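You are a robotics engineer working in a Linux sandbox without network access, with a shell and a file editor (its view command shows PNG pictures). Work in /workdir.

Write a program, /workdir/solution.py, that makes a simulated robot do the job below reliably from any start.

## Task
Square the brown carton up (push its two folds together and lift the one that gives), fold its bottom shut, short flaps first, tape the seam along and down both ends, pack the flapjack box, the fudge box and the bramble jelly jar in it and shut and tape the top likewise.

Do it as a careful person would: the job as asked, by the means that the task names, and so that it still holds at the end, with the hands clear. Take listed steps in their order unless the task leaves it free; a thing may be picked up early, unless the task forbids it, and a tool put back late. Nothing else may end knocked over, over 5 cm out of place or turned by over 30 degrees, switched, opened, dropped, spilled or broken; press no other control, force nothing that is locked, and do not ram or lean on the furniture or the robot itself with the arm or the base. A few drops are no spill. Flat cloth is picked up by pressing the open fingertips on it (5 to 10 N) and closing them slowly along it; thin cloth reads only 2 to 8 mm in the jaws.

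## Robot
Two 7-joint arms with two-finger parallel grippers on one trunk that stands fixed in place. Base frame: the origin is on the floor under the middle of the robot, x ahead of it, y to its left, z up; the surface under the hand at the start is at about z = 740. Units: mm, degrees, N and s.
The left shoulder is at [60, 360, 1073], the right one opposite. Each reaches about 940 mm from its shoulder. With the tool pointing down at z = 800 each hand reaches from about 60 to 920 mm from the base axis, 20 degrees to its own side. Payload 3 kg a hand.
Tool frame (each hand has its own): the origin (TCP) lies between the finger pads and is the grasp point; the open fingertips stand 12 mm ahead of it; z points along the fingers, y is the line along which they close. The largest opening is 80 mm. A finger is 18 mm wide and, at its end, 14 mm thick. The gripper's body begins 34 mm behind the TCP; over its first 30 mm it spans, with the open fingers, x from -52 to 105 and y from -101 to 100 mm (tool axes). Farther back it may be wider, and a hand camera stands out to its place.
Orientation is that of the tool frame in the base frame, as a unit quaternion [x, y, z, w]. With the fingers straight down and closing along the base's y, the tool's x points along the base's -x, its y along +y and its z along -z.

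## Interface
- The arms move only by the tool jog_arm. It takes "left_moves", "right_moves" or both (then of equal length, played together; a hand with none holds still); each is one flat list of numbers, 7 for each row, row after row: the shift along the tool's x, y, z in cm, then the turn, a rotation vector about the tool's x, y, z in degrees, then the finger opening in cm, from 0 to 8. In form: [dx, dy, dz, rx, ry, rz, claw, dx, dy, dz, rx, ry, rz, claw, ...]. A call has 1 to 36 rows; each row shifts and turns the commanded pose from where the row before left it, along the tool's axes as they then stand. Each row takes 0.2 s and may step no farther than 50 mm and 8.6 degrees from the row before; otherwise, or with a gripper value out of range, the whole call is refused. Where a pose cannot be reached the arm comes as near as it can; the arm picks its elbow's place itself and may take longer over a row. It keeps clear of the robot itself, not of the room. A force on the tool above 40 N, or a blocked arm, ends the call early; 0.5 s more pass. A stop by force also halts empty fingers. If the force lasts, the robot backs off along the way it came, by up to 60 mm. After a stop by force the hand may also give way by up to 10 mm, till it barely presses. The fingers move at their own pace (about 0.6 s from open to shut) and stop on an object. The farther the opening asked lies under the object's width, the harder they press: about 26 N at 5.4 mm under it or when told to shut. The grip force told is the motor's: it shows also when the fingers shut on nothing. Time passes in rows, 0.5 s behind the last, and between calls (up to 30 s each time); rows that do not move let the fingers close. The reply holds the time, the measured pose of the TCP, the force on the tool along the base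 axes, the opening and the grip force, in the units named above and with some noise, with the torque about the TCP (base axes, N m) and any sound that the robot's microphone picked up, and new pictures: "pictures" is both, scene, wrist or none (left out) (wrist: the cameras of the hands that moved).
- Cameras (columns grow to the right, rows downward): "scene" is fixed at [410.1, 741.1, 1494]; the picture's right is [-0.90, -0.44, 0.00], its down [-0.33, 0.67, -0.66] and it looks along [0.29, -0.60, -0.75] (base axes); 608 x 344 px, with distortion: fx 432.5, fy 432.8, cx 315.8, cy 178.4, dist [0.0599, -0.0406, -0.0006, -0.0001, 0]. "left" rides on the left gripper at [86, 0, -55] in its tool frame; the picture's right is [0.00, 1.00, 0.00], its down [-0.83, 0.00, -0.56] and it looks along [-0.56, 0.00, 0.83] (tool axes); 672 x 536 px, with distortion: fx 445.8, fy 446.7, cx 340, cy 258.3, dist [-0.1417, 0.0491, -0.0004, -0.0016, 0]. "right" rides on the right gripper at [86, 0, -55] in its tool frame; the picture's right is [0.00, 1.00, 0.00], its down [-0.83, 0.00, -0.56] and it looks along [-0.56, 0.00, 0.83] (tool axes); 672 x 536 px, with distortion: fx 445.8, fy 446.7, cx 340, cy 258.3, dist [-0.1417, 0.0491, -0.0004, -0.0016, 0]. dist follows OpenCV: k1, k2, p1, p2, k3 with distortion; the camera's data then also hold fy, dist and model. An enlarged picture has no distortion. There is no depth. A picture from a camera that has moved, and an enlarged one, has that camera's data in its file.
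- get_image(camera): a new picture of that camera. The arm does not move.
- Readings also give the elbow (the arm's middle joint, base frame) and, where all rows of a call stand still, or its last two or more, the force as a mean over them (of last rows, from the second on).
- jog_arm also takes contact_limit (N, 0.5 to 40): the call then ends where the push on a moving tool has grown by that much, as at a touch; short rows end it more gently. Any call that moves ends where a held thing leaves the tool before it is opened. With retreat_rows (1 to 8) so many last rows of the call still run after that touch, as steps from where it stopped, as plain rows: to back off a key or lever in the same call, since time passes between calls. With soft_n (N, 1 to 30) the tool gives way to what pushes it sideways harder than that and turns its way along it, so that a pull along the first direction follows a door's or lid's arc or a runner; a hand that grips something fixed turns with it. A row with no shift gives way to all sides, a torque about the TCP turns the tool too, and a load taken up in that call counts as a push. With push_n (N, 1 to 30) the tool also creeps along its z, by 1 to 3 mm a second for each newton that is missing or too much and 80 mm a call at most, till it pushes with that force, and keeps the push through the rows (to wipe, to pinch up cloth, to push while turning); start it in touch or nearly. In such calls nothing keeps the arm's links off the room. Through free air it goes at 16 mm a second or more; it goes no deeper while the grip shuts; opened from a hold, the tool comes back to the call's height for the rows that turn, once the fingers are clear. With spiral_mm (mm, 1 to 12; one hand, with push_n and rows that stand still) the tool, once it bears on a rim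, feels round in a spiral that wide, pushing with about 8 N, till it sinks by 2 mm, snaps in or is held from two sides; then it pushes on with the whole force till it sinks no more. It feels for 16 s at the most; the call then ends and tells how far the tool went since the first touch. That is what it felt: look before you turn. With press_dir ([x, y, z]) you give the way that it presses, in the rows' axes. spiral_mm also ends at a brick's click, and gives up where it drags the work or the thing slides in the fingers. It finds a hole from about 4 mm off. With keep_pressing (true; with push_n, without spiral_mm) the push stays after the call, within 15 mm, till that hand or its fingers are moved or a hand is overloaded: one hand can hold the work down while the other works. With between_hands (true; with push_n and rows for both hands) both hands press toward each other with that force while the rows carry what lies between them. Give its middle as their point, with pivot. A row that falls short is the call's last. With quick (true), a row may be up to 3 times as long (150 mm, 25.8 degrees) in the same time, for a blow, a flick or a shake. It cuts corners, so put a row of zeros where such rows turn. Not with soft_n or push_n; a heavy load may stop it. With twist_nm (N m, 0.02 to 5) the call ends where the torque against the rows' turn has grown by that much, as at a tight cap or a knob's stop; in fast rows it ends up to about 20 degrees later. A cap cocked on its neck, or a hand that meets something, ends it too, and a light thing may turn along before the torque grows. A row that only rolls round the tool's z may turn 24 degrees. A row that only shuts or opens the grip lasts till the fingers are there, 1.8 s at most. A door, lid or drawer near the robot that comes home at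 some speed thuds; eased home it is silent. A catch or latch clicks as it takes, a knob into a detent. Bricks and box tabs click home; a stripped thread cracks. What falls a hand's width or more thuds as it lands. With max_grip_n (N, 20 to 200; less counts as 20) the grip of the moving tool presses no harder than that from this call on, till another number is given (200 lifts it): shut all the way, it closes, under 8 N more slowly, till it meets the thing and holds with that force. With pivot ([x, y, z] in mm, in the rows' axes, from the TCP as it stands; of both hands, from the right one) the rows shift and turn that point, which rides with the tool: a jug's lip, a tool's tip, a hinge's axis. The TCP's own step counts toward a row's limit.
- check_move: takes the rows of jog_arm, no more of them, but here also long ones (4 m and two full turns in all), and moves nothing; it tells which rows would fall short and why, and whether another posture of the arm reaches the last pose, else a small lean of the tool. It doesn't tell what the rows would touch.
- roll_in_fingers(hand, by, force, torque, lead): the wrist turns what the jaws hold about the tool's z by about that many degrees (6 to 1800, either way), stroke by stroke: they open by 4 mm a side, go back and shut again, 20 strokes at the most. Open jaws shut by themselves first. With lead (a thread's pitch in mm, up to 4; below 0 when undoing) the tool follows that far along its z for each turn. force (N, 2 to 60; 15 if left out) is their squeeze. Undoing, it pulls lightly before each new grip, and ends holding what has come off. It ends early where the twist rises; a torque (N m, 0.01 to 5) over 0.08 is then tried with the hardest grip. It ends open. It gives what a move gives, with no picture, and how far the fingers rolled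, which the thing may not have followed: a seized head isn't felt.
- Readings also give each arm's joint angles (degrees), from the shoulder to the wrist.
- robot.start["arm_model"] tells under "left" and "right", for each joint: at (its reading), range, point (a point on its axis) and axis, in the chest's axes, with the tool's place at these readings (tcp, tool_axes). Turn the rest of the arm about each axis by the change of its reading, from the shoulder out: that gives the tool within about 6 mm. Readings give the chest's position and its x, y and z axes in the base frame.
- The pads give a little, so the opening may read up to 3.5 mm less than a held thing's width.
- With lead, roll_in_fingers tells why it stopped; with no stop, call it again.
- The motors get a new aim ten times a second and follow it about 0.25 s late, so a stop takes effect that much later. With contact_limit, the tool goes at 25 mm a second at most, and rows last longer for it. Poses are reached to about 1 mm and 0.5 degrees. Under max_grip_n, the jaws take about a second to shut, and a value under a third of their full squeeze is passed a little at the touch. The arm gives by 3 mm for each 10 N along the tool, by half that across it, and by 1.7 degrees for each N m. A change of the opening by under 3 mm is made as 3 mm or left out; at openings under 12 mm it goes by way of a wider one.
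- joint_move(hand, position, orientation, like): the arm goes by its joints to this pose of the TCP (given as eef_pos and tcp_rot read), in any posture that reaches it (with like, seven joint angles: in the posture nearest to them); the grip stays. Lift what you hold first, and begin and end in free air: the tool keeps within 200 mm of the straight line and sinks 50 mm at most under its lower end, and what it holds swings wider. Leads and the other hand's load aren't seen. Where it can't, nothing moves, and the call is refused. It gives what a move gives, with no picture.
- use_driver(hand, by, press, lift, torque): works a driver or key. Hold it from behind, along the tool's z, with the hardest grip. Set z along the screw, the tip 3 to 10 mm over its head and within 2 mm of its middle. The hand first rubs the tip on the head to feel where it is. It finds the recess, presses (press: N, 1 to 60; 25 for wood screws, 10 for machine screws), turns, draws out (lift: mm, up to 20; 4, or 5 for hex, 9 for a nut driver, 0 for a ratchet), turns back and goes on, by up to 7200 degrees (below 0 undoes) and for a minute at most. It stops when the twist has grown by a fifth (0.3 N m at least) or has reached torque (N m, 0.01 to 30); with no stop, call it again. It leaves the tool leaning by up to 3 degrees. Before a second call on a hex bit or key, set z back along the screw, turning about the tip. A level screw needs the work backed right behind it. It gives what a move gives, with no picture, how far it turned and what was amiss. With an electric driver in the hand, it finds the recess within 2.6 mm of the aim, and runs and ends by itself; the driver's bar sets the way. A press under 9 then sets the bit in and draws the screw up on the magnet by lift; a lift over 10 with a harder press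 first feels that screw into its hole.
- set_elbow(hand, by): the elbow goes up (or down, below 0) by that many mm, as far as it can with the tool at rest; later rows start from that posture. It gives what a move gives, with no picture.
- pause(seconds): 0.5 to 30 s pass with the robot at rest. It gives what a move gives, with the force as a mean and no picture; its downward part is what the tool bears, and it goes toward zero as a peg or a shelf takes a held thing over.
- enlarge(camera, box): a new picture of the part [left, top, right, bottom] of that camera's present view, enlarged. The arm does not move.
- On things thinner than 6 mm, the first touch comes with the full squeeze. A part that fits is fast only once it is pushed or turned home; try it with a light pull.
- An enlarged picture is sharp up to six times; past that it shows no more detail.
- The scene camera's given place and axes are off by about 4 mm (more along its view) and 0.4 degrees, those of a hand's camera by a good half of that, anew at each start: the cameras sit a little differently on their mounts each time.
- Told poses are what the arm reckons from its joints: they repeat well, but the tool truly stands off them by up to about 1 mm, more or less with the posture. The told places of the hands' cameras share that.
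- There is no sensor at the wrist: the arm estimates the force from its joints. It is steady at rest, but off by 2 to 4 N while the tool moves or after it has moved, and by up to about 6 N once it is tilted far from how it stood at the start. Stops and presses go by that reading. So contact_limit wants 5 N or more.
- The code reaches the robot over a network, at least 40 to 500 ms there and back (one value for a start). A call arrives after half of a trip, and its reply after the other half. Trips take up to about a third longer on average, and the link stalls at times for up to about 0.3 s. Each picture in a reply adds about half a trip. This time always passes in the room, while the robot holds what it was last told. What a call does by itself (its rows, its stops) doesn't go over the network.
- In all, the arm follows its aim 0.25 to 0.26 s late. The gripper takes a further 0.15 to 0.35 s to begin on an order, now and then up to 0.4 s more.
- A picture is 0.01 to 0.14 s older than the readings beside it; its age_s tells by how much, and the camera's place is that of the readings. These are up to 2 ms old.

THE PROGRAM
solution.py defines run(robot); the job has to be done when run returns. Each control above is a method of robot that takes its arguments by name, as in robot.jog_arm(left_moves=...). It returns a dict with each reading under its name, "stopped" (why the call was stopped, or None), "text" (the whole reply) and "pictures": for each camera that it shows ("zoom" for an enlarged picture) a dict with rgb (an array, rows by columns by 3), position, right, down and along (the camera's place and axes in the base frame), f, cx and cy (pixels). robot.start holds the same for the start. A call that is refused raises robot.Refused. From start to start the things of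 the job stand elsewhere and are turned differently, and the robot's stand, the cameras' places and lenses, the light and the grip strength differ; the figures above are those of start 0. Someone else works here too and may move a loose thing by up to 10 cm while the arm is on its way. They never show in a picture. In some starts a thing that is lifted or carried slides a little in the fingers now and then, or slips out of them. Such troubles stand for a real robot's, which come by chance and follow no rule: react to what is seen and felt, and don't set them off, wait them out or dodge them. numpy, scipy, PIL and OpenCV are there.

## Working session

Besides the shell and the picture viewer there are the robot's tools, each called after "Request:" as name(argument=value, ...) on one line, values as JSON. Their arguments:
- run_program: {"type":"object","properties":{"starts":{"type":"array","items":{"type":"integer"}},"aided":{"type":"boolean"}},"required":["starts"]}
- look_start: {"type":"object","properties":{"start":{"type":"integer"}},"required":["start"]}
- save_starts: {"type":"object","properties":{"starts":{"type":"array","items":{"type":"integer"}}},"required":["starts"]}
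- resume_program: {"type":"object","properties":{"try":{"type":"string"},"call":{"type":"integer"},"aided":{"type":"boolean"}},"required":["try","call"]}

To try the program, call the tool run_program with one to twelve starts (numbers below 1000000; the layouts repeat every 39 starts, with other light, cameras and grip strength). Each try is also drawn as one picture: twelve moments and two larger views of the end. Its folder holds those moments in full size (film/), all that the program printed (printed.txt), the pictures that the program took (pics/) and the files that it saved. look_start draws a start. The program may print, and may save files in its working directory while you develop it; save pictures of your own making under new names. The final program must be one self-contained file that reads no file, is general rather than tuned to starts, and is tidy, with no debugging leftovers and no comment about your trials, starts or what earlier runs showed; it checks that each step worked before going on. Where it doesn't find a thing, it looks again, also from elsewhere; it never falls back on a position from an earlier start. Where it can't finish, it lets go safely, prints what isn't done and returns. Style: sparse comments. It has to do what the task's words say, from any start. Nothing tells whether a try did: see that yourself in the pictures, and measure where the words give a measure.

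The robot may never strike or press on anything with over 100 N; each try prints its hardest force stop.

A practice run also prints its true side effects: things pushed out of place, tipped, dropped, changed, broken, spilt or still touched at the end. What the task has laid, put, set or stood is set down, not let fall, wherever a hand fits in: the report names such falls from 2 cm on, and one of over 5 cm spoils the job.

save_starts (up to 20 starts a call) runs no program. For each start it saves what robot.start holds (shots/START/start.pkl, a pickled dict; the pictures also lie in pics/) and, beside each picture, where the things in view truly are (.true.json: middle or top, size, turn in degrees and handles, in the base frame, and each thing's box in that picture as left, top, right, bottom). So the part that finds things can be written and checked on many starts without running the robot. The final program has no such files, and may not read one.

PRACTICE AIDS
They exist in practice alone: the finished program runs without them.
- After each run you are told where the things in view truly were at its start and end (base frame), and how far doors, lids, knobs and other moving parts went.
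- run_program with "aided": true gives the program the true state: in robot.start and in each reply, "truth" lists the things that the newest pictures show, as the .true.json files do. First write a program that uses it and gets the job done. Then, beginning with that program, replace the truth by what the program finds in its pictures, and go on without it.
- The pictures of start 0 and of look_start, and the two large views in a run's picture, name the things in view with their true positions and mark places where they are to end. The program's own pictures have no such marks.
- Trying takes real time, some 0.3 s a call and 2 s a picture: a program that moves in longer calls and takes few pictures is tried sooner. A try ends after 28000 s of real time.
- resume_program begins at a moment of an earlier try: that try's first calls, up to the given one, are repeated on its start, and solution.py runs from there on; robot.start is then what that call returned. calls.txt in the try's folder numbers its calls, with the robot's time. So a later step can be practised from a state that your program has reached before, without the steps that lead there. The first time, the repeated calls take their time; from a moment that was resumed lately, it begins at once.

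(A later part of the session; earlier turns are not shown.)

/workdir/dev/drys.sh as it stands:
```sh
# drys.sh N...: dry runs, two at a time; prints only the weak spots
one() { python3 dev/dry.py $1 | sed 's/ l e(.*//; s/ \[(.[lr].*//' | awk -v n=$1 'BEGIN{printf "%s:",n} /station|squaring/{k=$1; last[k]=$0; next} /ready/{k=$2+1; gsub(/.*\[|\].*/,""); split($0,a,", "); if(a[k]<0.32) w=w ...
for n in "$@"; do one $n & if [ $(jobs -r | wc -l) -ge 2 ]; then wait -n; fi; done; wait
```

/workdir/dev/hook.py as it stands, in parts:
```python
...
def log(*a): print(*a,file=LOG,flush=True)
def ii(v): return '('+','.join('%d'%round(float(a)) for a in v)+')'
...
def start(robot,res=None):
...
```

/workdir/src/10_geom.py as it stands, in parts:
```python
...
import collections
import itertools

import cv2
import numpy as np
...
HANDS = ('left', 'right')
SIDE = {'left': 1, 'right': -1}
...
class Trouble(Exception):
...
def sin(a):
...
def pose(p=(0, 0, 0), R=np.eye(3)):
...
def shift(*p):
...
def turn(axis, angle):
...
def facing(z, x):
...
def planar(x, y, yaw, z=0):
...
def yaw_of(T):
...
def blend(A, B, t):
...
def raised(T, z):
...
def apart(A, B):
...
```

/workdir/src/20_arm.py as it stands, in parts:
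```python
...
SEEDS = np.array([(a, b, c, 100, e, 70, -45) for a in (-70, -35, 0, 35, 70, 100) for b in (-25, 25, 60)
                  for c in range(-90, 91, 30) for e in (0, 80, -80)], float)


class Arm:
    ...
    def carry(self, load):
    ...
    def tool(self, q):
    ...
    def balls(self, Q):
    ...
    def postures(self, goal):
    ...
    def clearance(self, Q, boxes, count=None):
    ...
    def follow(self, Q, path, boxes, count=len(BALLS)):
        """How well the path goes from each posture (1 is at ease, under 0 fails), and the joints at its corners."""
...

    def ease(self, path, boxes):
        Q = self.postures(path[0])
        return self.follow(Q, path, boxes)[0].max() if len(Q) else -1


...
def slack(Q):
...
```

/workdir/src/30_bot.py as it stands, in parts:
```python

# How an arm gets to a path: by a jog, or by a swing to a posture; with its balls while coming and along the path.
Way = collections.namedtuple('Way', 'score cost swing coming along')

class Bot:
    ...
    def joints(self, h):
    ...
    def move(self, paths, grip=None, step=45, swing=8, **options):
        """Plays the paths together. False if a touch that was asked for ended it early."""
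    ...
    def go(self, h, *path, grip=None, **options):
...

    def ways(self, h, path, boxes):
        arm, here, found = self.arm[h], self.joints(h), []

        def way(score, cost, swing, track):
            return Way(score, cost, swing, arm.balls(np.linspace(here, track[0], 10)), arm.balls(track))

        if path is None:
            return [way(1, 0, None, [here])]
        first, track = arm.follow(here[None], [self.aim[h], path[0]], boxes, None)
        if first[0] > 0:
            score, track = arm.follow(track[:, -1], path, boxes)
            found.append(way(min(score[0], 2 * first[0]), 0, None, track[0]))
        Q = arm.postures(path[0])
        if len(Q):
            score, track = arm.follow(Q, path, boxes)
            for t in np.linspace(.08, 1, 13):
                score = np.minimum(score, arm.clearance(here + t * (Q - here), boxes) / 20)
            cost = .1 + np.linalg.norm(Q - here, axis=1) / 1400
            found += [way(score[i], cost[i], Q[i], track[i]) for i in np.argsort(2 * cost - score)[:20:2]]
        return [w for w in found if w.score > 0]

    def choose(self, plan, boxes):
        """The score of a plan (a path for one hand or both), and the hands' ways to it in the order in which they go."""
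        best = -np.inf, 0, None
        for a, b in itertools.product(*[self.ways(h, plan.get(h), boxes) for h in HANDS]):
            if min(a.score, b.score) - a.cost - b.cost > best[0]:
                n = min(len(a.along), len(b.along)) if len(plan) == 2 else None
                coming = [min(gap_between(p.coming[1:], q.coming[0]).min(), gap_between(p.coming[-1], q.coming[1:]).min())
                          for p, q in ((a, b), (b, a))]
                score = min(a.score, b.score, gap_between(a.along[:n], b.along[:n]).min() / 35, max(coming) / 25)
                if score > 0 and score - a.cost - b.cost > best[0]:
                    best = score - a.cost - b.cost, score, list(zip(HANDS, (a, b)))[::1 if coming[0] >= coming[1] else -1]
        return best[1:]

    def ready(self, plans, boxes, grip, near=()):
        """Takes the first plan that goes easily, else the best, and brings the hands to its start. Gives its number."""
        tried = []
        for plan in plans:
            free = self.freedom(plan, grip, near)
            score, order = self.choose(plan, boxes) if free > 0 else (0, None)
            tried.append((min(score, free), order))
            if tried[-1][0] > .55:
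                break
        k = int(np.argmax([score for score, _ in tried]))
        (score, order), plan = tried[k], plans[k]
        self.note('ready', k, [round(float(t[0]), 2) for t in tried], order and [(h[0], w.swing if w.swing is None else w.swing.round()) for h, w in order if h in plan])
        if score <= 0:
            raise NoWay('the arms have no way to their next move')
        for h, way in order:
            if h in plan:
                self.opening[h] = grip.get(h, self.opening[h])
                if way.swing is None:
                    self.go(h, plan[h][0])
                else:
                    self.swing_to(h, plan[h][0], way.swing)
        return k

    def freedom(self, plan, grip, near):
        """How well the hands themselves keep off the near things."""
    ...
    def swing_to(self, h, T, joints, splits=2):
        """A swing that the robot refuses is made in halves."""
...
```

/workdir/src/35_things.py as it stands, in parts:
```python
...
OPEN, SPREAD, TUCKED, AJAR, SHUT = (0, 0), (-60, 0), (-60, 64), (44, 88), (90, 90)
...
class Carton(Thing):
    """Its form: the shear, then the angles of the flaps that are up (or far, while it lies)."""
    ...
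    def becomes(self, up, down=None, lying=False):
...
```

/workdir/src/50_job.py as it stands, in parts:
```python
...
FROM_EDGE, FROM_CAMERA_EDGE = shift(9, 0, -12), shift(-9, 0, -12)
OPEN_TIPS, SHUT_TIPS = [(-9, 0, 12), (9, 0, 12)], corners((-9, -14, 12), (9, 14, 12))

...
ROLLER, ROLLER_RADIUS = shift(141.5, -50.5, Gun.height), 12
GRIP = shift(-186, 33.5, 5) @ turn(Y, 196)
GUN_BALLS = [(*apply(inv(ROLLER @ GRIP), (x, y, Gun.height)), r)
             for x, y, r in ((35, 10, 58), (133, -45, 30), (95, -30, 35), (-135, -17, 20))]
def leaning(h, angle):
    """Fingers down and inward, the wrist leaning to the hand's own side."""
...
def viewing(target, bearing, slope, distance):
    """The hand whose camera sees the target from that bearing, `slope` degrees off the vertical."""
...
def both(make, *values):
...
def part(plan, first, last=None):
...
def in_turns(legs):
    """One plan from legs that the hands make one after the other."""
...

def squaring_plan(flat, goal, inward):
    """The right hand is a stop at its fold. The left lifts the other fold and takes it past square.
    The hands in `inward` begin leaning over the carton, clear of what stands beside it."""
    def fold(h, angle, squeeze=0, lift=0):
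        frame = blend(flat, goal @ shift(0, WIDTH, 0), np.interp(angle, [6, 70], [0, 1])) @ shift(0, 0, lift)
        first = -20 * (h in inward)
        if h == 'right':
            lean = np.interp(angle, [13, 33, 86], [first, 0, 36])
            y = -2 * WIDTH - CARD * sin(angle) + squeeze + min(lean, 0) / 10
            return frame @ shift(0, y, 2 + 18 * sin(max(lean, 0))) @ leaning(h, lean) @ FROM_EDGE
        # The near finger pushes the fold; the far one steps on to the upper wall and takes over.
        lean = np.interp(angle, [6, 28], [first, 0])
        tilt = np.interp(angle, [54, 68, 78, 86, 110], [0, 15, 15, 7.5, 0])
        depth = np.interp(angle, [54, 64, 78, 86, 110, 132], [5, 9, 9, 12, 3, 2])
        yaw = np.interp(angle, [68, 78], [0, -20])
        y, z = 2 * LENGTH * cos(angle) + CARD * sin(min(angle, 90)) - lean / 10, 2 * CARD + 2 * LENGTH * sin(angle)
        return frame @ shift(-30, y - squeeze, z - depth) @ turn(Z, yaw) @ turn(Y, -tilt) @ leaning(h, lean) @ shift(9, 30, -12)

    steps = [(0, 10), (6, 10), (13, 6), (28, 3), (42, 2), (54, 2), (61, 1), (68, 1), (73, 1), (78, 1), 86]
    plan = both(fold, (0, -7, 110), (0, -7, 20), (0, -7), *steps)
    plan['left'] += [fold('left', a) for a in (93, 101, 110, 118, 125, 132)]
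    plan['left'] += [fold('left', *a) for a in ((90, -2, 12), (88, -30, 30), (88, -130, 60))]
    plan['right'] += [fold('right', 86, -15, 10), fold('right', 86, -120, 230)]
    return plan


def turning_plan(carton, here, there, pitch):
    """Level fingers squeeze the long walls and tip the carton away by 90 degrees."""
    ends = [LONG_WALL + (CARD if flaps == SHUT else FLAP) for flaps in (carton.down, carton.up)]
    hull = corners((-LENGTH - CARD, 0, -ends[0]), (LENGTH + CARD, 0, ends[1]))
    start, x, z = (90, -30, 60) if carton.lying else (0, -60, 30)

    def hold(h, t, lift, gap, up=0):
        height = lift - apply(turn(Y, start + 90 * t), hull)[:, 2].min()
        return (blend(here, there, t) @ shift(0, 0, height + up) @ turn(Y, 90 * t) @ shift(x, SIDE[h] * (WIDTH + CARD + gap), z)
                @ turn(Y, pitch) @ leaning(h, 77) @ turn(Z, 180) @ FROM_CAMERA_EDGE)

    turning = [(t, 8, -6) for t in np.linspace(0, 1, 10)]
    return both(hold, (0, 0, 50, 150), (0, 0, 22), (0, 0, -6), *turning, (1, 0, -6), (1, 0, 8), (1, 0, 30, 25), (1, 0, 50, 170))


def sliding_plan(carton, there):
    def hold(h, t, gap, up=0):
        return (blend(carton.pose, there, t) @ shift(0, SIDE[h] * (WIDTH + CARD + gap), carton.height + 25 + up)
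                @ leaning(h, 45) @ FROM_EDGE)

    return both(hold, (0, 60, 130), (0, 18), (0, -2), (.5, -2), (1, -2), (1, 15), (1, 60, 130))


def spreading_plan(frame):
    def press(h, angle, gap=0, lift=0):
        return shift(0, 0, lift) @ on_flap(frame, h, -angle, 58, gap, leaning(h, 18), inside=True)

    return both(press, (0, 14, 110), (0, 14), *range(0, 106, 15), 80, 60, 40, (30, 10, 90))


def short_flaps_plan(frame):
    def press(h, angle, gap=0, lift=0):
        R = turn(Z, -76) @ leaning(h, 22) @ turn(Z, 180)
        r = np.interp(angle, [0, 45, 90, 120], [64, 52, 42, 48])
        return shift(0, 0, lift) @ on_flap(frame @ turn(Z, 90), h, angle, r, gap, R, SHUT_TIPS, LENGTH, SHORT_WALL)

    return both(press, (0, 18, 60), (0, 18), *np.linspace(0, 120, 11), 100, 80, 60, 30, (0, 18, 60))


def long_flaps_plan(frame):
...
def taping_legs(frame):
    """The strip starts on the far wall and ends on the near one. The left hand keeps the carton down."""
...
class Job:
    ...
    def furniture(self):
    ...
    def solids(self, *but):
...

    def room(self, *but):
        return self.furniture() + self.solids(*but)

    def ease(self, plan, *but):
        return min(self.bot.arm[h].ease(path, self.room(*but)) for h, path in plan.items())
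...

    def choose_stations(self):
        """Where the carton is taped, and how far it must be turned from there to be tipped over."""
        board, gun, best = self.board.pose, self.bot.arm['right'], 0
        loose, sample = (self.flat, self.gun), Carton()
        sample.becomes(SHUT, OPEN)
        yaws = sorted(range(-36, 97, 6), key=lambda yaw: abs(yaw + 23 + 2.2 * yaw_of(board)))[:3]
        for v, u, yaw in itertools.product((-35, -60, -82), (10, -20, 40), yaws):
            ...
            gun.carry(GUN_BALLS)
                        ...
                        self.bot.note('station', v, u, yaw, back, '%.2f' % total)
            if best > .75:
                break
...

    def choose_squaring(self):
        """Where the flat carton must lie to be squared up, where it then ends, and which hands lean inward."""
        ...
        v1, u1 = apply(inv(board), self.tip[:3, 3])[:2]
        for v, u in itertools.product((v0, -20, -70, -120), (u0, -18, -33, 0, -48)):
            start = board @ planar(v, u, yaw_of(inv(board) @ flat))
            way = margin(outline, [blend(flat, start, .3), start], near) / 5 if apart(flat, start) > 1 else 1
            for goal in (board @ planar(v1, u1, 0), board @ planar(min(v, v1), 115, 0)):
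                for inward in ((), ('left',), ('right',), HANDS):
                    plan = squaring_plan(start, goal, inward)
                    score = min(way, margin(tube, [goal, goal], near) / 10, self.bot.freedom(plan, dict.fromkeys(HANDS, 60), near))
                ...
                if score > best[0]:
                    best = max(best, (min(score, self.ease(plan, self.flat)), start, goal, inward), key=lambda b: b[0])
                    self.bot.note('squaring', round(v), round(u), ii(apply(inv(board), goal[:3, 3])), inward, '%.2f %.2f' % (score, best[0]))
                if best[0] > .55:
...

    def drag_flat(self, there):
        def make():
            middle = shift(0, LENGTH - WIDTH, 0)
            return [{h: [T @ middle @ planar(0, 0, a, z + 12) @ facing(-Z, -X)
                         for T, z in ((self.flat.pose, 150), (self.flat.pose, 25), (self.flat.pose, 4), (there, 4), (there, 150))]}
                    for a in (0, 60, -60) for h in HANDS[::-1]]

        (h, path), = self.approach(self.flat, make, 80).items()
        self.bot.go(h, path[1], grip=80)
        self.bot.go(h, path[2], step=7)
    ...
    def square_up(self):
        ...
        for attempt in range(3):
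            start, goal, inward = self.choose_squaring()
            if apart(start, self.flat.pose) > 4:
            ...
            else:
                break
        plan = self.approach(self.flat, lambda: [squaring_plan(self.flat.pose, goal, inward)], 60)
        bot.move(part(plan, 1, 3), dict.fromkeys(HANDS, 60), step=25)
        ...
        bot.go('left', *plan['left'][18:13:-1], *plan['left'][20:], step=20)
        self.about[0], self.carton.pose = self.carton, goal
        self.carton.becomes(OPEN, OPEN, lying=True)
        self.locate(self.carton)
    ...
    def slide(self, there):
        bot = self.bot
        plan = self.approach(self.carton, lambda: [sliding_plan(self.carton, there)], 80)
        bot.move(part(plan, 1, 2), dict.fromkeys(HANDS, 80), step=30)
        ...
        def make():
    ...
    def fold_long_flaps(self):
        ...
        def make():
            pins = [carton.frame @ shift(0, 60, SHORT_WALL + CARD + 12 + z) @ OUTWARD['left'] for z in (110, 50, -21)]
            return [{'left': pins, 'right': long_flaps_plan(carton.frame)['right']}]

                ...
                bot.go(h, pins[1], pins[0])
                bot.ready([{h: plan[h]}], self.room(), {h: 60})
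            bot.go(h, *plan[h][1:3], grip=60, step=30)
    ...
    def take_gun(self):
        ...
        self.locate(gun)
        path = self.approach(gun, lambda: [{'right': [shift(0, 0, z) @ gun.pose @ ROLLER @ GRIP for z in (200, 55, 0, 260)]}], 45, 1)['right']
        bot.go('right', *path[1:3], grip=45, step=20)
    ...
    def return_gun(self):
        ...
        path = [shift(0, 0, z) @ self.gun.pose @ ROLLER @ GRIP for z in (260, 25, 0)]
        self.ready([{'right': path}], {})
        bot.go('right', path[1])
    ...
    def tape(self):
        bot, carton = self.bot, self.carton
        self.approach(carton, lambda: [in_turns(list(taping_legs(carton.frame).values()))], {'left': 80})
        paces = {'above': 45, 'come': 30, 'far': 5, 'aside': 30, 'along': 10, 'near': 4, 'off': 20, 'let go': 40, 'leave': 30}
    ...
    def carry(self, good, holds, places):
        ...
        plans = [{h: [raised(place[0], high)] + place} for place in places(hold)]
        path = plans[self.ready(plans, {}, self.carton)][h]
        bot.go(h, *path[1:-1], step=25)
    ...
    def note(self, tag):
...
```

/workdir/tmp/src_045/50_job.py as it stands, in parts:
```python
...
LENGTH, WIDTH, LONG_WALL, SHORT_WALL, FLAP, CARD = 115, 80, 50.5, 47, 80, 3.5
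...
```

```bash
cd /workdir && python3 - <<'E'
s=open('src/20_arm.py').read()
s=s.replace('''    def ease(self''','''    def route(self, start, end, boxes):
        """A swing from posture to posture, straight or by way of a third: its score, stops and course."""
        vias = (start + end) / 2 + DETOURS
        for vias in (vias[:1], vias[slack(vias) > .2]):
            if len(vias):
                course = np.concatenate([np.linspace(start, vias, 7, axis=1)[:, 1:], np.linspace(vias, end, 7, axis=1)[:, 1:]], 1)
                score = np.minimum(1, self.clearance(course.reshape(-1, 7), boxes).reshape(len(vias), -1).min(1) / 20)
                k = np.argmax(score - np.linalg.norm(vias - (start + end) / 2, axis=1) / 400)
                found = score[k], [end] if len(vias) == 1 else [vias[k], end], np.vstack([start, course[k]])
                if score[k] > .6:
                    break
        return found

    def ease(self''')
s=s.replace("                  for c in range(-90, 91, 30) for e in (0, 80, -80)], float)\n","                  for c in range(-90, 91, 30) for e in (0, 80, -80)], float)\nDETOURS = np.random.default_rng(0).normal(size=(50, 7)) * np.linspace(0, 1, 50)[:, None] * [40, 40, 40, 40, 30, 30, 0]\n")
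open('src/20_arm.py','w').write(s)
s=open('src/30_bot.py').read()
a=s.index("    def ways("); b=s.index("    def choose(")
s=s[:a]+'''    def ways(self, h, path, boxes):
        arm, here, found = self.arm[h], self.joints(h), []
        if path is None:
            return [Way(1, 0, [], arm.balls([here, here]), arm.balls(here))]
        first, track = arm.follow(here[None], [self.aim[h], path[0]], boxes, None)
        if first[0] > 0:
            score, track = arm.follow(track[:, -1], path, boxes)
            found.append(Way(min(score[0], 2 * first[0]), 0, [], arm.balls(np.linspace(here, track[0, 0], 10)), arm.balls(track[0])))
        Q = arm.postures(path[0])
        if len(Q):
            score, track = arm.follow(Q, path, boxes)
            cost = .1 + np.linalg.norm(Q - here, axis=1) / 1400
            order = [i for i in np.argsort(2 * cost - score) if score[i] > 0]
            for i in order[::1 + len(order) // 10]:
                clear, stops, course = arm.route(here, Q[i], boxes)
                found.append(Way(min(score[i], clear), cost[i] * len(stops), stops, arm.balls(course), arm.balls(track[i])))
        return [w for w in found if w.score > 0]

'''+s[b:]
s=s.replace("Way = collections.namedtuple('Way', 'score cost swing coming along')","Way = collections.namedtuple('Way', 'score cost swings coming along')").replace("by a jog, or by a swing to a posture;","by a jog, or by swings to postures;")
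s=s.replace('''                if way.swing is None:
                    self.go(h, plan[h][0])
                else:
                    self.swing_to(h, plan[h][0], way.swing)
''','''                for joints in way.swings:
                    self.swing_to(h, plan[h][0] if joints is way.swings[-1] else self.arm[h].tool(joints), joints)
                if not way.swings:
                    self.go(h, plan[h][0])
''').replace("w.swing if w.swing is None else w.swing.round())","*[ii(q) for q in w.swings])")
open('src/30_bot.py','w').write(s)
s=open('src/50_job.py').read()
s=s.replace('''def squaring_plan(flat, goal, inward):
    """The right hand is a stop at its fold. The left lifts the other fold and takes it past square.
    The hands in `inward` begin leaning over the carton, clear of what stands beside it."""''','''def squaring_plan(flat, goal, inward, stretch):
    """The right hand is a stop at its fold. The left lifts the other fold and takes it past square.
    The hands in `inward` begin leaning over the carton, clear of what stands beside it; `stretch` tilts the left for reach."""''')
s=s.replace("[54, 68, 78, 86, 110], [0, 15, 15, 7.5, 0])","[54, 68, 78, 86, 110], [stretch, 15, 15, 7.5, 0])")
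s=s.replace("        return frame @ shift(-30, y - squeeze, z - depth) @","        return frame @ shift(-30 + stretch * np.interp(angle, [0, 54], [1, 1]) * 0, y - squeeze, z - depth + 7 * sin(min(tilt, stretch))) @") if 0 else s
s=s.replace("        depth = np.interp(angle, [54, 64, 78, 86, 110, 132], [5, 9, 9, 12, 3, 2])","        depth = np.interp(angle, [13, 54, 64, 78, 86, 110, 132], [5 - 7 * sin(stretch), 5, 9, 9, 12, 3, 2])")
s=s.replace("for v, u in itertools.product((v0, -20, -70, -120), (u0, -18, -33, 0, -48)):","for stretch, v, u in itertools.product((0, 15), (v0, -20, -75), (u0, -18, -33, 0, -48)):")
s=s.replace("board @ planar(min(v, v1), 115, 0)):","board @ planar(-120, 115, 0)):").replace("squaring_plan(start, goal, inward)","squaring_plan(start, goal, inward, stretch)").replace("start, goal, inward), key","start, goal, inward, stretch), key")
s=s.replace("start, goal, inward = self.choose_squaring()","start, *style = self.choose_squaring()").replace("squaring_plan(self.flat.pose, goal, inward)]","squaring_plan(self.flat.pose, *style)]").replace("self.carton, goal\n","self.carton, style[0]\n")
s=s.replace("inward, '%.2f %.2f'","inward, stretch, '%.2f %.2f'")
s=s.replace("(90, -30, 60) if carton.lying","(90, -30, 20) if carton.lying")
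s=s.replace('''def sliding_plan(carton, there):
    def hold(h, t, gap, up=0):
        return (blend(carton.pose, there, t) @ shift(0, SIDE[h] * (WIDTH + CARD + gap), carton.height + 25 + up)
                @ leaning(h, 45) @ FROM_EDGE)
''','''def sliding_plan(carton, there, camera_up):
    def hold(h, t, gap, up=0):
        R = leaning(h, 55) @ turn(Z, 180) @ FROM_CAMERA_EDGE if h in camera_up else leaning(h, 45) @ FROM_EDGE
        return blend(carton.pose, there, t) @ shift(0, SIDE[h] * (WIDTH + CARD + gap), carton.height + 25 + up) @ R
''').replace("[sliding_plan(self.carton, there)]","[sliding_plan(self.carton, there, up) for up in ((), ('left',), HANDS)]")
a=s.index("        loose, sample ="); b=s.index("            if best > .75")
s=s[:a]+'''        samples = Carton(), Carton()
        samples[0].becomes(SHUT, OPEN)
        samples[1].becomes(SHUT, OPEN, lying=True)
        yaws = sorted(range(-36, 97, 6), key=lambda yaw: abs(yaw + 23 + 2.2 * yaw_of(board)))[:3]
        for v, u, yaw in itertools.product((-35, -60, -82), (10, -20, 40), yaws):
            work, score = board @ planar(v, u, yaw), 1
            gun.carry(GUN_BALLS)
            for z in (LONG_WALL + CARD, LONG_WALL + FLAP):
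                if score > best:
                    path = [T for h, leg in taping_legs(work @ shift(0, 0, z)).values() if h == 'right' for T in leg]
                    score = min(score, self.ease({'right': path}, self.flat, self.gun))
            gun.carry([])
            for back, worth in ((0, 1), (36 * np.sign(yaw), .3)):
                tip, total = work @ turn(Z, -back), score
                for sample in samples:
                    if total * worth > best:
                        total = min(total, self.ease(turning_plan(sample, tip, tip, -70), self.flat))
                if total * worth > best:
                    best, self.work, self.tip = total * worth, work, tip
                    self.bot.note('station', v, u, yaw, back, '%.2f %.2f' % (score, total))
'''+s[b:]
open('src/50_job.py','w').write(s)
s=open('dev/dry.py').read()
s=s.replace("        log('  WHY    now'","        log('  WHY ways',[('%.2f'%w.score,len(w.swings)) for w in bot.ways(h,path,boxes)])\n        log('  WHY    now'")
open('dev/dry.py','w').write(s)
E
sed -i '1a export OMP_NUM_THREADS=1' dev/drys.sh; sh dev/build.sh; bash dev/drys.sh 14 16 28 21 2>&1 | cut -c1-400; for n in 14 16 28 21; do grep -B2 -A0 WHY tmp/dry_start$n/log.txt | tail -10 | cut -c1-330; echo; done
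```

```text
16: pressed slid end call 285 real 23 s | station -82 -20 -24 0 0.96 0.26 squaring -1 -33 (-82,-20,0) ('left',) 0 1.00 0.73
14: pressed lift[ 0.27 ] end call 39 real 36 s | station -82 -20 78 36 0.92 0.89 squaring -75 -48 (-120,115,0) ('right',) 15 1.00 0.27 0.0 0.0 File "<string>"
28: pressed squeezed[ 0.18 ] hold[ 0.31 ] end call 275 real 19 s | station -35 40 -18 0 0.45 0.35 squaring -1 -33 (-35,40,0) ('left',) 0 1.00 1.00
21: pressed end call 39 real 23 s | station -82 -20 78 36 0.64 0.64 squaring -75 -15 (-120,115,0) () 15 1.00 0.70 0.0 0.0 File "<string>"
    ready 2 [0.3, 0.33, 1.0] [('r', '(126,50,-156,129,57,97,-33)', '(92,76,-143,161,36,92,-32)')]
    ready 0 [0.0, 0.0, 0.0] None
  WHY freedom 9.13
  WHY left -0.12 (13,62,43,46,7,86,-97) clear (174,125,107,22,-4,-4,116) slack (37,33,33,45,40,39,50) q4 (46,59,61,89,100,103,111) miss (0,0,0,0,0,0,0)
  WHY ways []
  WHY    now (23,27,23,82,-11,73,2) clear now 91 at start 72
  WHY right 0.68 (104,69,-130,169,88,95,-115) clear (94,114,99,133,146,155,137) slack (14,15,19,45,39,38,43) q4 (169,168,166,153,136,134,125) miss (0,0,0,0,0,0,0)
  WHY ways [('0.48', 0), ('0.52', 1), ('0.51', 1), ('0.43', 1), ('0.52', 1), ('0.52', 1), ('0.52', 1), ('0.42', 1), ('0.28', 2), ('0.06', 1)]
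  WHY    now (92,76,-143,161,36,92,-32) clear now 109 at start 72
  WHY gap (227,226,186,186,94,100,106)



  WHY ways [('0.83', 1), ('1.00', 2), ('0.96', 2), ('0.92', 2), ('0.83', 2), ('0.81', 2), ('0.18', 2)]
  WHY    now (146,76,-143,161,43,79,-33) clear now 28 at start 72
--
    ready 1 [0.53, 0.56] [('r', '(128,52,-158,130,54,99,-63)', '(96,88,-152,167,29,99,-93)')]
    ready 0 [0.0, 0.0, 0.0] None
  WHY freedom 9.13
  WHY left no posture
  WHY right 1.00 (-41,-42,28,166,77,57,-110) clear (123,100,98,74,45,40,42) slack (20,35,41,56,64,64,70) q4 (166,160,158,152,138,137,128) miss (0,0,0,0,0,0,0)
  WHY ways [('1.00', 0), ('1.00', 1), ('1.00', 1), ('0.96', 1), ('0.66', 2), ('1.00', 2), ('0.31', 2), ('0.49', 2), ('0.33', 1)]
  WHY    now (96,88,-152,167,29,99,-93) clear now 63 at start 72
```

```bash
cd /workdir && python3 - <<'E'
s=open('src/30_bot.py').read()
s=s.replace("def ways(self, h, path, boxes):","def ways(self, h, path, boxes, lasting):").replace("score, track = arm.follow(track[:, -1], path, boxes)","score, track = arm.follow(track[:, -1], path, lasting)").replace("score, track = arm.follow(Q, path, boxes)","score, track = arm.follow(Q, path, lasting)")
s=s.replace("def choose(self, plan, boxes):","def choose(self, plan, boxes, lasting):").replace("self.ways(h, plan.get(h), boxes)","self.ways(h, plan.get(h), boxes, lasting)")
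s=s.replace('''    def ready(self, plans, boxes, grip, near=()):
        """Takes the first plan that goes easily, else the best, and brings the hands to its start. Gives its number."""
        tried = []
        for plan in plans:
            free = self.freedom(plan, grip, near)
            score, order = self.choose(plan, boxes) if free > 0 else (0, None)''','''    def ready(self, plans, grip, furniture, near, touched=(), moved=()):
        """Takes the first plan that goes easily, else the best, and brings the hands to its start. Gives its number.
        On the plan itself the hands may come to what is `touched`, and what is `moved` is out of the way."""
        tried, lasting = [], [*furniture, *near, *touched]
        for plan in plans:
            free = self.freedom(plan, grip, near)
            score, order = self.choose(plan, [*lasting, *moved], lasting) if free > 0 else (0, None)''')
open('src/30_bot.py','w').write(s)

s=open('src/50_job.py').read()
s=s.replace("def turning_plan(carton, here, there, pitch):","def tipping_path(carton, here, there, h, pitch):").replace("    def hold(h, t, lift, gap, up=0):","    def hold(t, lift, gap, up=0):")
s=s.replace("    return both(hold, (0, 0, 50, 150), (0, 0, 22), (0, 0, -6), *turning, (1, 0, -6), (1, 0, 8), (1, 0, 30, 25), (1, 0, 50, 170))",
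"    return [hold(*a) for a in ((0, 0, 50, 150), (0, 0, 22), (0, 0, -6), *turning, (1, 0, -6), (1, 0, 8), (1, 0, 30, 25), (1, 0, 50, 150))]")
a=s.index("def sliding_plan"); b=s.index("def spreading_plan")
s=s[:a]+'''def sliding_path(carton, there, h, pitch, camera_up):
    R = turn(Y, pitch) @ (leaning(h, 55) @ turn(Z, 180) @ FROM_CAMERA_EDGE if camera_up else leaning(h, 45) @ FROM_EDGE)
    return [blend(carton.pose, there, t) @ shift(0, SIDE[h] * (WIDTH + CARD + gap), carton.height + 15 + up) @ R
            for t, gap, up in ((0, 60, 100), (0, 18, 0), (0, -2, 0), (.5, -2, 0), (1, -2, 0), (1, 15, 0), (1, 60, 100))]


'''+s[b:]
a=s.index("    def ease(self"); b=s.index("    def choose_stations")
s=s[:a]+'''    def ease(self, h, path, *but):
        return self.bot.arm[h].ease(path, self.furniture() + self.solids(*but))

    def pairings(self, path, styles, opening, *but):
        """Each hand has its own best styles of a path. Gives how well the best pair goes, and pairs to try."""
        ranks = []
        for h in HANDS:
            scores = []
            for style in styles:
                free = self.bot.freedom({h: path(h, *style)}, {h: opening}, self.solids(*but))
                scores.append(min(free, self.ease(h, path(h, *style), *but)) if free > 0 else 0)
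                if scores[-1] > .75:
                    break
            ranks.append((max(scores), [styles[i] for i in np.argsort(scores)[::-1][:2]]))
        return min(score for score, _ in ranks), list(itertools.product(*[best for _, best in ranks]))

    def ready(self, plans, opening=None, thing=None, moves=False, again=True):
        grip = opening if isinstance(opening, dict) else dict.fromkeys(HANDS if opening is not None else (), opening)
        own = thing.solids() if thing else []
        try:
            return self.bot.ready(plans, grip, self.furniture(), self.solids(thing), *(((), own) if moves else (own, ())))
        except NoWay:
            if not again:
                raise
        self.rest(*HANDS)
        return self.ready(plans, opening, thing, moves, False)

    def rest(self, *hands):
        for h in hands:
            self.ready([{h: [self.board.pose @ planar(v, SIDE[h] * u, 0, 330) @ turn(Z, a) @ facing(-Z, -X)]}
                        for v, u in ((-200, 290), (-60, 290), (-280, 200)) for a in (0, -SIDE[h] * 60)], again=False)

    def go_and_see(self, thing, h, number=0):
        """Brings a hand's camera to one of its views of the thing; another number gives another view."""
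        target, yaw = thing.pose[:3, 3] + thing.height * Z, yaw_of(self.board.pose)
        bearings = np.roll([125, 160, 90, 195, 60], -number) * SIDE[h] + yaw
        self.ready([{h: [viewing(target, bearing, slope, thing.range)]} for bearing in bearings for slope in thing.slopes],
                   None if self.bot.arm[h].loaded else 80, again=False)

    def approach(self, thing, make, opening, options=((),), moves=False, lead=0):
        """Goes to the start of the plan that `make` gives for one of the options, and `lead` steps on,
        and looks from there whether the thing is still in its place."""
        for attempt in range(4):
            plans = [make(*option) for option in options]
            k = self.ready(plans, opening, thing, moves)
            if lead:
                self.bot.move(part(plans[k], 1, 1 + lead), step=30)
            if self.confirm(thing):
                return make(*options[k])
            if lead:
                self.bot.move(part(plans[k], 0, 1))
            self.locate(thing)
        raise Trouble('the %s does not stay in its place' % thing.name)

    def approach_both(self, path, styles, opening):
        options = self.pairings(path, styles, opening, self.carton)[1]
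        return self.approach(self.carton, lambda *pair: {h: path(h, *s) for h, s in zip(HANDS, pair)}, opening, options, True)

'''+s[b:]
s=s.replace("    def room(self, *but):\n        return self.furniture() + self.solids(*but)\n\n","")
s=s.replace("score = min(score, self.ease({'right': path}, self.flat, self.gun))","score = min(score, self.ease('right', path, self.flat, self.gun))")
s=s.replace("total = min(total, self.ease(turning_plan(sample, tip, tip, -70), self.flat))","total = min(total, self.pairings(partial(tipping_path, sample, tip, tip), PITCHES, 40, self.flat)[0])")
s=s.replace("best = max(best, (min(score, self.ease(plan, self.flat)), start","best = max(best, (min(score, *[self.ease(h, plan[h], self.flat) for h in HANDS]), start")
s=s.replace('''        def make():
            middle = shift(0, LENGTH - WIDTH, 0)
            return [{h: [T @ middle @ planar(0, 0, a, z + 12) @ facing(-Z, -X)
                         for T, z in ((self.flat.pose, 150), (self.flat.pose, 25), (self.flat.pose, 4), (there, 4), (there, 150))]}
                    for a in (0, 60, -60) for h in HANDS[::-1]]

        (h, path), = self.approach(self.flat, make, 80).items()
''','''        def make(yaw, h):
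            here, press = self.flat.pose, planar(0, LENGTH - WIDTH, yaw, 12) @ facing(-Z, -X)
            return {h: [shift(0, 0, z) @ T @ press for T, z in ((here, 150), (here, 25), (here, 4), (there, 4), (there, 150))]}

        (h, path), = self.approach(self.flat, make, 80, list(itertools.product((0, 60, -60), HANDS))).items()
''')
s=s.replace("lambda: [squaring_plan(self.flat.pose, *style)], 60)","lambda: squaring_plan(self.flat.pose, *style), 60)")
s=s.replace("        plan = self.approach(self.carton, lambda: [sliding_plan(self.carton, there, up) for up in ((), ('left',), HANDS)], 80)",
"        styles = [(pitch, camera_up) for pitch in (0, -35, 35) for camera_up in (False, True)]\n        plan = self.approach_both(partial(sliding_path, self.carton, there), styles, 80)")
s=s.replace('''        def make():
            return [turning_plan(carton, carton.pose, self.tip, pitch) for pitch in (-65, -80, -45)]

        if not any(self.ease(plan, carton) > .3 for plan in make()):
            self.slide(self.tip)
        plan = self.approach(carton, make, 40)
''','''        def path(h, pitch):
            return tipping_path(carton, carton.pose, self.tip, h, pitch)

        if apart(carton.pose, self.tip) > 20 and self.pairings(path, PITCHES, 40, carton)[0] < .3:
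            self.slide(self.tip)
        plan = self.approach_both(path, PITCHES, 40)
''')
for f in ('spreading_plan','short_flaps_plan'): s=s.replace("lambda: [%s(carton.frame)]"%f,"lambda: %s(carton.frame)"%f)
s=s.replace("return [{'left': pins, 'right': long_flaps_plan(carton.frame)['right']}]","return {'left': pins, 'right': long_flaps_plan(carton.frame)['right']}")
s=s.replace("bot.ready([{h: plan[h]}], self.room(), {h: 60})","self.ready([{h: plan[h]}], 60, carton, again=False)")
s=s.replace("lambda: [{'right': [shift(0, 0, z) @ gun.pose @ ROLLER @ GRIP for z in (200, 55, 0, 260)]}], 45, 1)","lambda: {'right': [shift(0, 0, z) @ gun.pose @ ROLLER @ GRIP for z in (200, 55, 0, 260)]}, 45, lead=1)")
s=s.replace("self.ready([{'right': path}], {})","self.ready([{'right': path}])")
s=s.replace("lambda: [in_turns(list(taping_legs(carton.frame).values()))]","lambda: in_turns(list(taping_legs(carton.frame).values()))")
s=s.replace('''        def make():
            grips = [good.middle(good.pose, good.form) @ hold for hold in holds]
            return [{h: [raised(T @ shift(0, 0, -60), high - 60), T @ shift(0, 0, -40), T, shift(0, 0, 50) @ T, raised(T, high)]}
                    for T in grips for h in HANDS]

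        (h, path), = self.approach(good, make, 72, 1).items()
''','''        def make(hold, h):
            T = good.middle(good.pose, good.form) @ hold
            return {h: [raised(T @ shift(0, 0, -60), high - 60), T @ shift(0, 0, -40), T, shift(0, 0, 50) @ T, raised(T, high)]}

        (h, path), = self.approach(good, make, 72, list(itertools.product(holds, HANDS)), lead=1).items()
''').replace("self.ready(plans, {}, self.carton)","self.ready(plans, None, self.carton)")
s=s.replace("OPEN_TIPS, SHUT_TIPS =","PITCHES = [(-65,), (-80,), (-48,)]\nOPEN_TIPS, SHUT_TIPS =")
open('src/50_job.py','w').write(s)
s=open('src/10_geom.py').read()
s=s.replace("import itertools\n","import itertools\nfrom functools import partial\n")
open('src/10_geom.py','w').write(s)
s=open('dev/dry.py').read()
s=s.replace("def ready(self,plans,boxes,grip,near=()):\n    try: return _ready(self,plans,boxes,grip,near)","def ready(self,plans,grip,fu,near,touched=(),moved=()):\n    boxes=[*fu,*near,*touched]\n    try: return _ready(self,plans,grip,fu,near,touched,moved)").replace("bot.ways(h,path,boxes)","bot.ways(h,path,boxes,boxes)").replace("len(plans)<4","len(plans)<5")
open('dev/dry.py','w').write(s)
E
sh dev/build.sh; bash dev/drys.sh 14 16 28 21 2>&1 | cut -c1-400; for n in 14 16 28 21; do grep -B2 -A0 WHY tmp/dry_start$n/log.txt | tail -10 | cut -c1-330; echo; done
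```

```text
16: pressed slid end call 285 real 29 s | station -82 -20 -24 0 0.96 0.32 squaring -1 -33 (-82,-20,0) ('left',) 0 1.00 0.73
28: pressed end call 276 real 21 s | station -35 10 -18 0 0.53 0.34 squaring -1 -33 (-35,10,0) ('left',) 0 1.00 1.00
14: pressed lift[ 0.27 ] slid slid end call 86 real 57 s | station -82 -20 78 36 0.92 0.92 squaring -75 -48 (-120,115,0) ('right',) 15 1.00 0.27 0.0 0.0 File "<string>"
21: pressed slid slid end call 86 real 39 s | station -82 -20 78 36 0.64 0.64 squaring -75 -15 (-120,115,0) () 15 1.00 0.70 0.0 0.0 File "<string>"
  WHY ways [('1.00', 0), ('1.00', 1), ('1.00', 1), ('1.00', 1), ('1.00', 2), ('1.00', 2), ('1.00', 2), ('0.69', 2), ('0.84', 2), ('0.90', 2)]
  WHY    now (-36,-84,5,169,15,85,-45) clear now 38 at start 43
--
    ready 0 [0.59] [('r', '(-24,-84,-19,169,-19,94,17)')]
    ready 0 [0.0] None
  WHY freedom 24.72
  WHY left no posture
  WHY right 1.00 (-1,5,1,112,15,80,38) clear (127,131,128,126,121,114,106,97,87,76,68,62,54,66,80,97,117,127) slack (81,83,84,85,86,86,87,88,89,89,90,90,91,90,89,88,86,81) q4 (112,116,120,122,125,127,129,130,132,132,133,134,134,133,132,130,126,112) miss (0,0,0,0,0,0,0,0,0,0,0,0,0,0,0,0,0,0)
  WHY ways [('1.00', 0), ('1.00', 1), ('1.00', 1), ('1.00', 2), ('0.86', 1), ('1.00', 1), ('1.00', 1), ('1.00', 2)]
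  WHY    now (-24,-84,-19,169,-19,94,17) clear now 58 at start 43



  WHY ways [('1.00', 0), ('1.00', 1), ('1.00', 1), ('1.00', 2), ('1.00', 1), ('1.00', 1), ('1.00', 2), ('0.79', 2), ('0.56', 2), ('0.49', 2)]
  WHY    now (-30,-79,8,168,17,80,-39) clear now 63 at start 43
--
    ready 0 [0.58] [('r',)]
    ready 0 [0.0] None
  WHY freedom 23.80
  WHY left no posture
  WHY right 1.00 (66,30,-77,103,40,93,22) clear (154,133,128,126,121,114,106,97,87,76,68,62,54,66,80,97,117,154) slack (69,65,67,69,70,70,70,70,70,69,69,69,68,69,70,71,70,69) q4 (103,107,111,114,116,119,121,122,124,124,125,126,126,125,124,122,118,103) miss (0,0,0,0,0,0,0,0,0,0,0,0,0,0,0,0,0,0)
  WHY ways [('1.00', 0), ('1.00', 1), ('1.00', 1), ('1.00', 1), ('0.92', 1), ('1.00', 2), ('1.00', 2), ('0.98', 2), ('0.35', 2), ('0.01', 2), ('0.26', 2)]
  WHY    now (-56,-78,11,169,11,89,-9) clear now 23 at start 43
```

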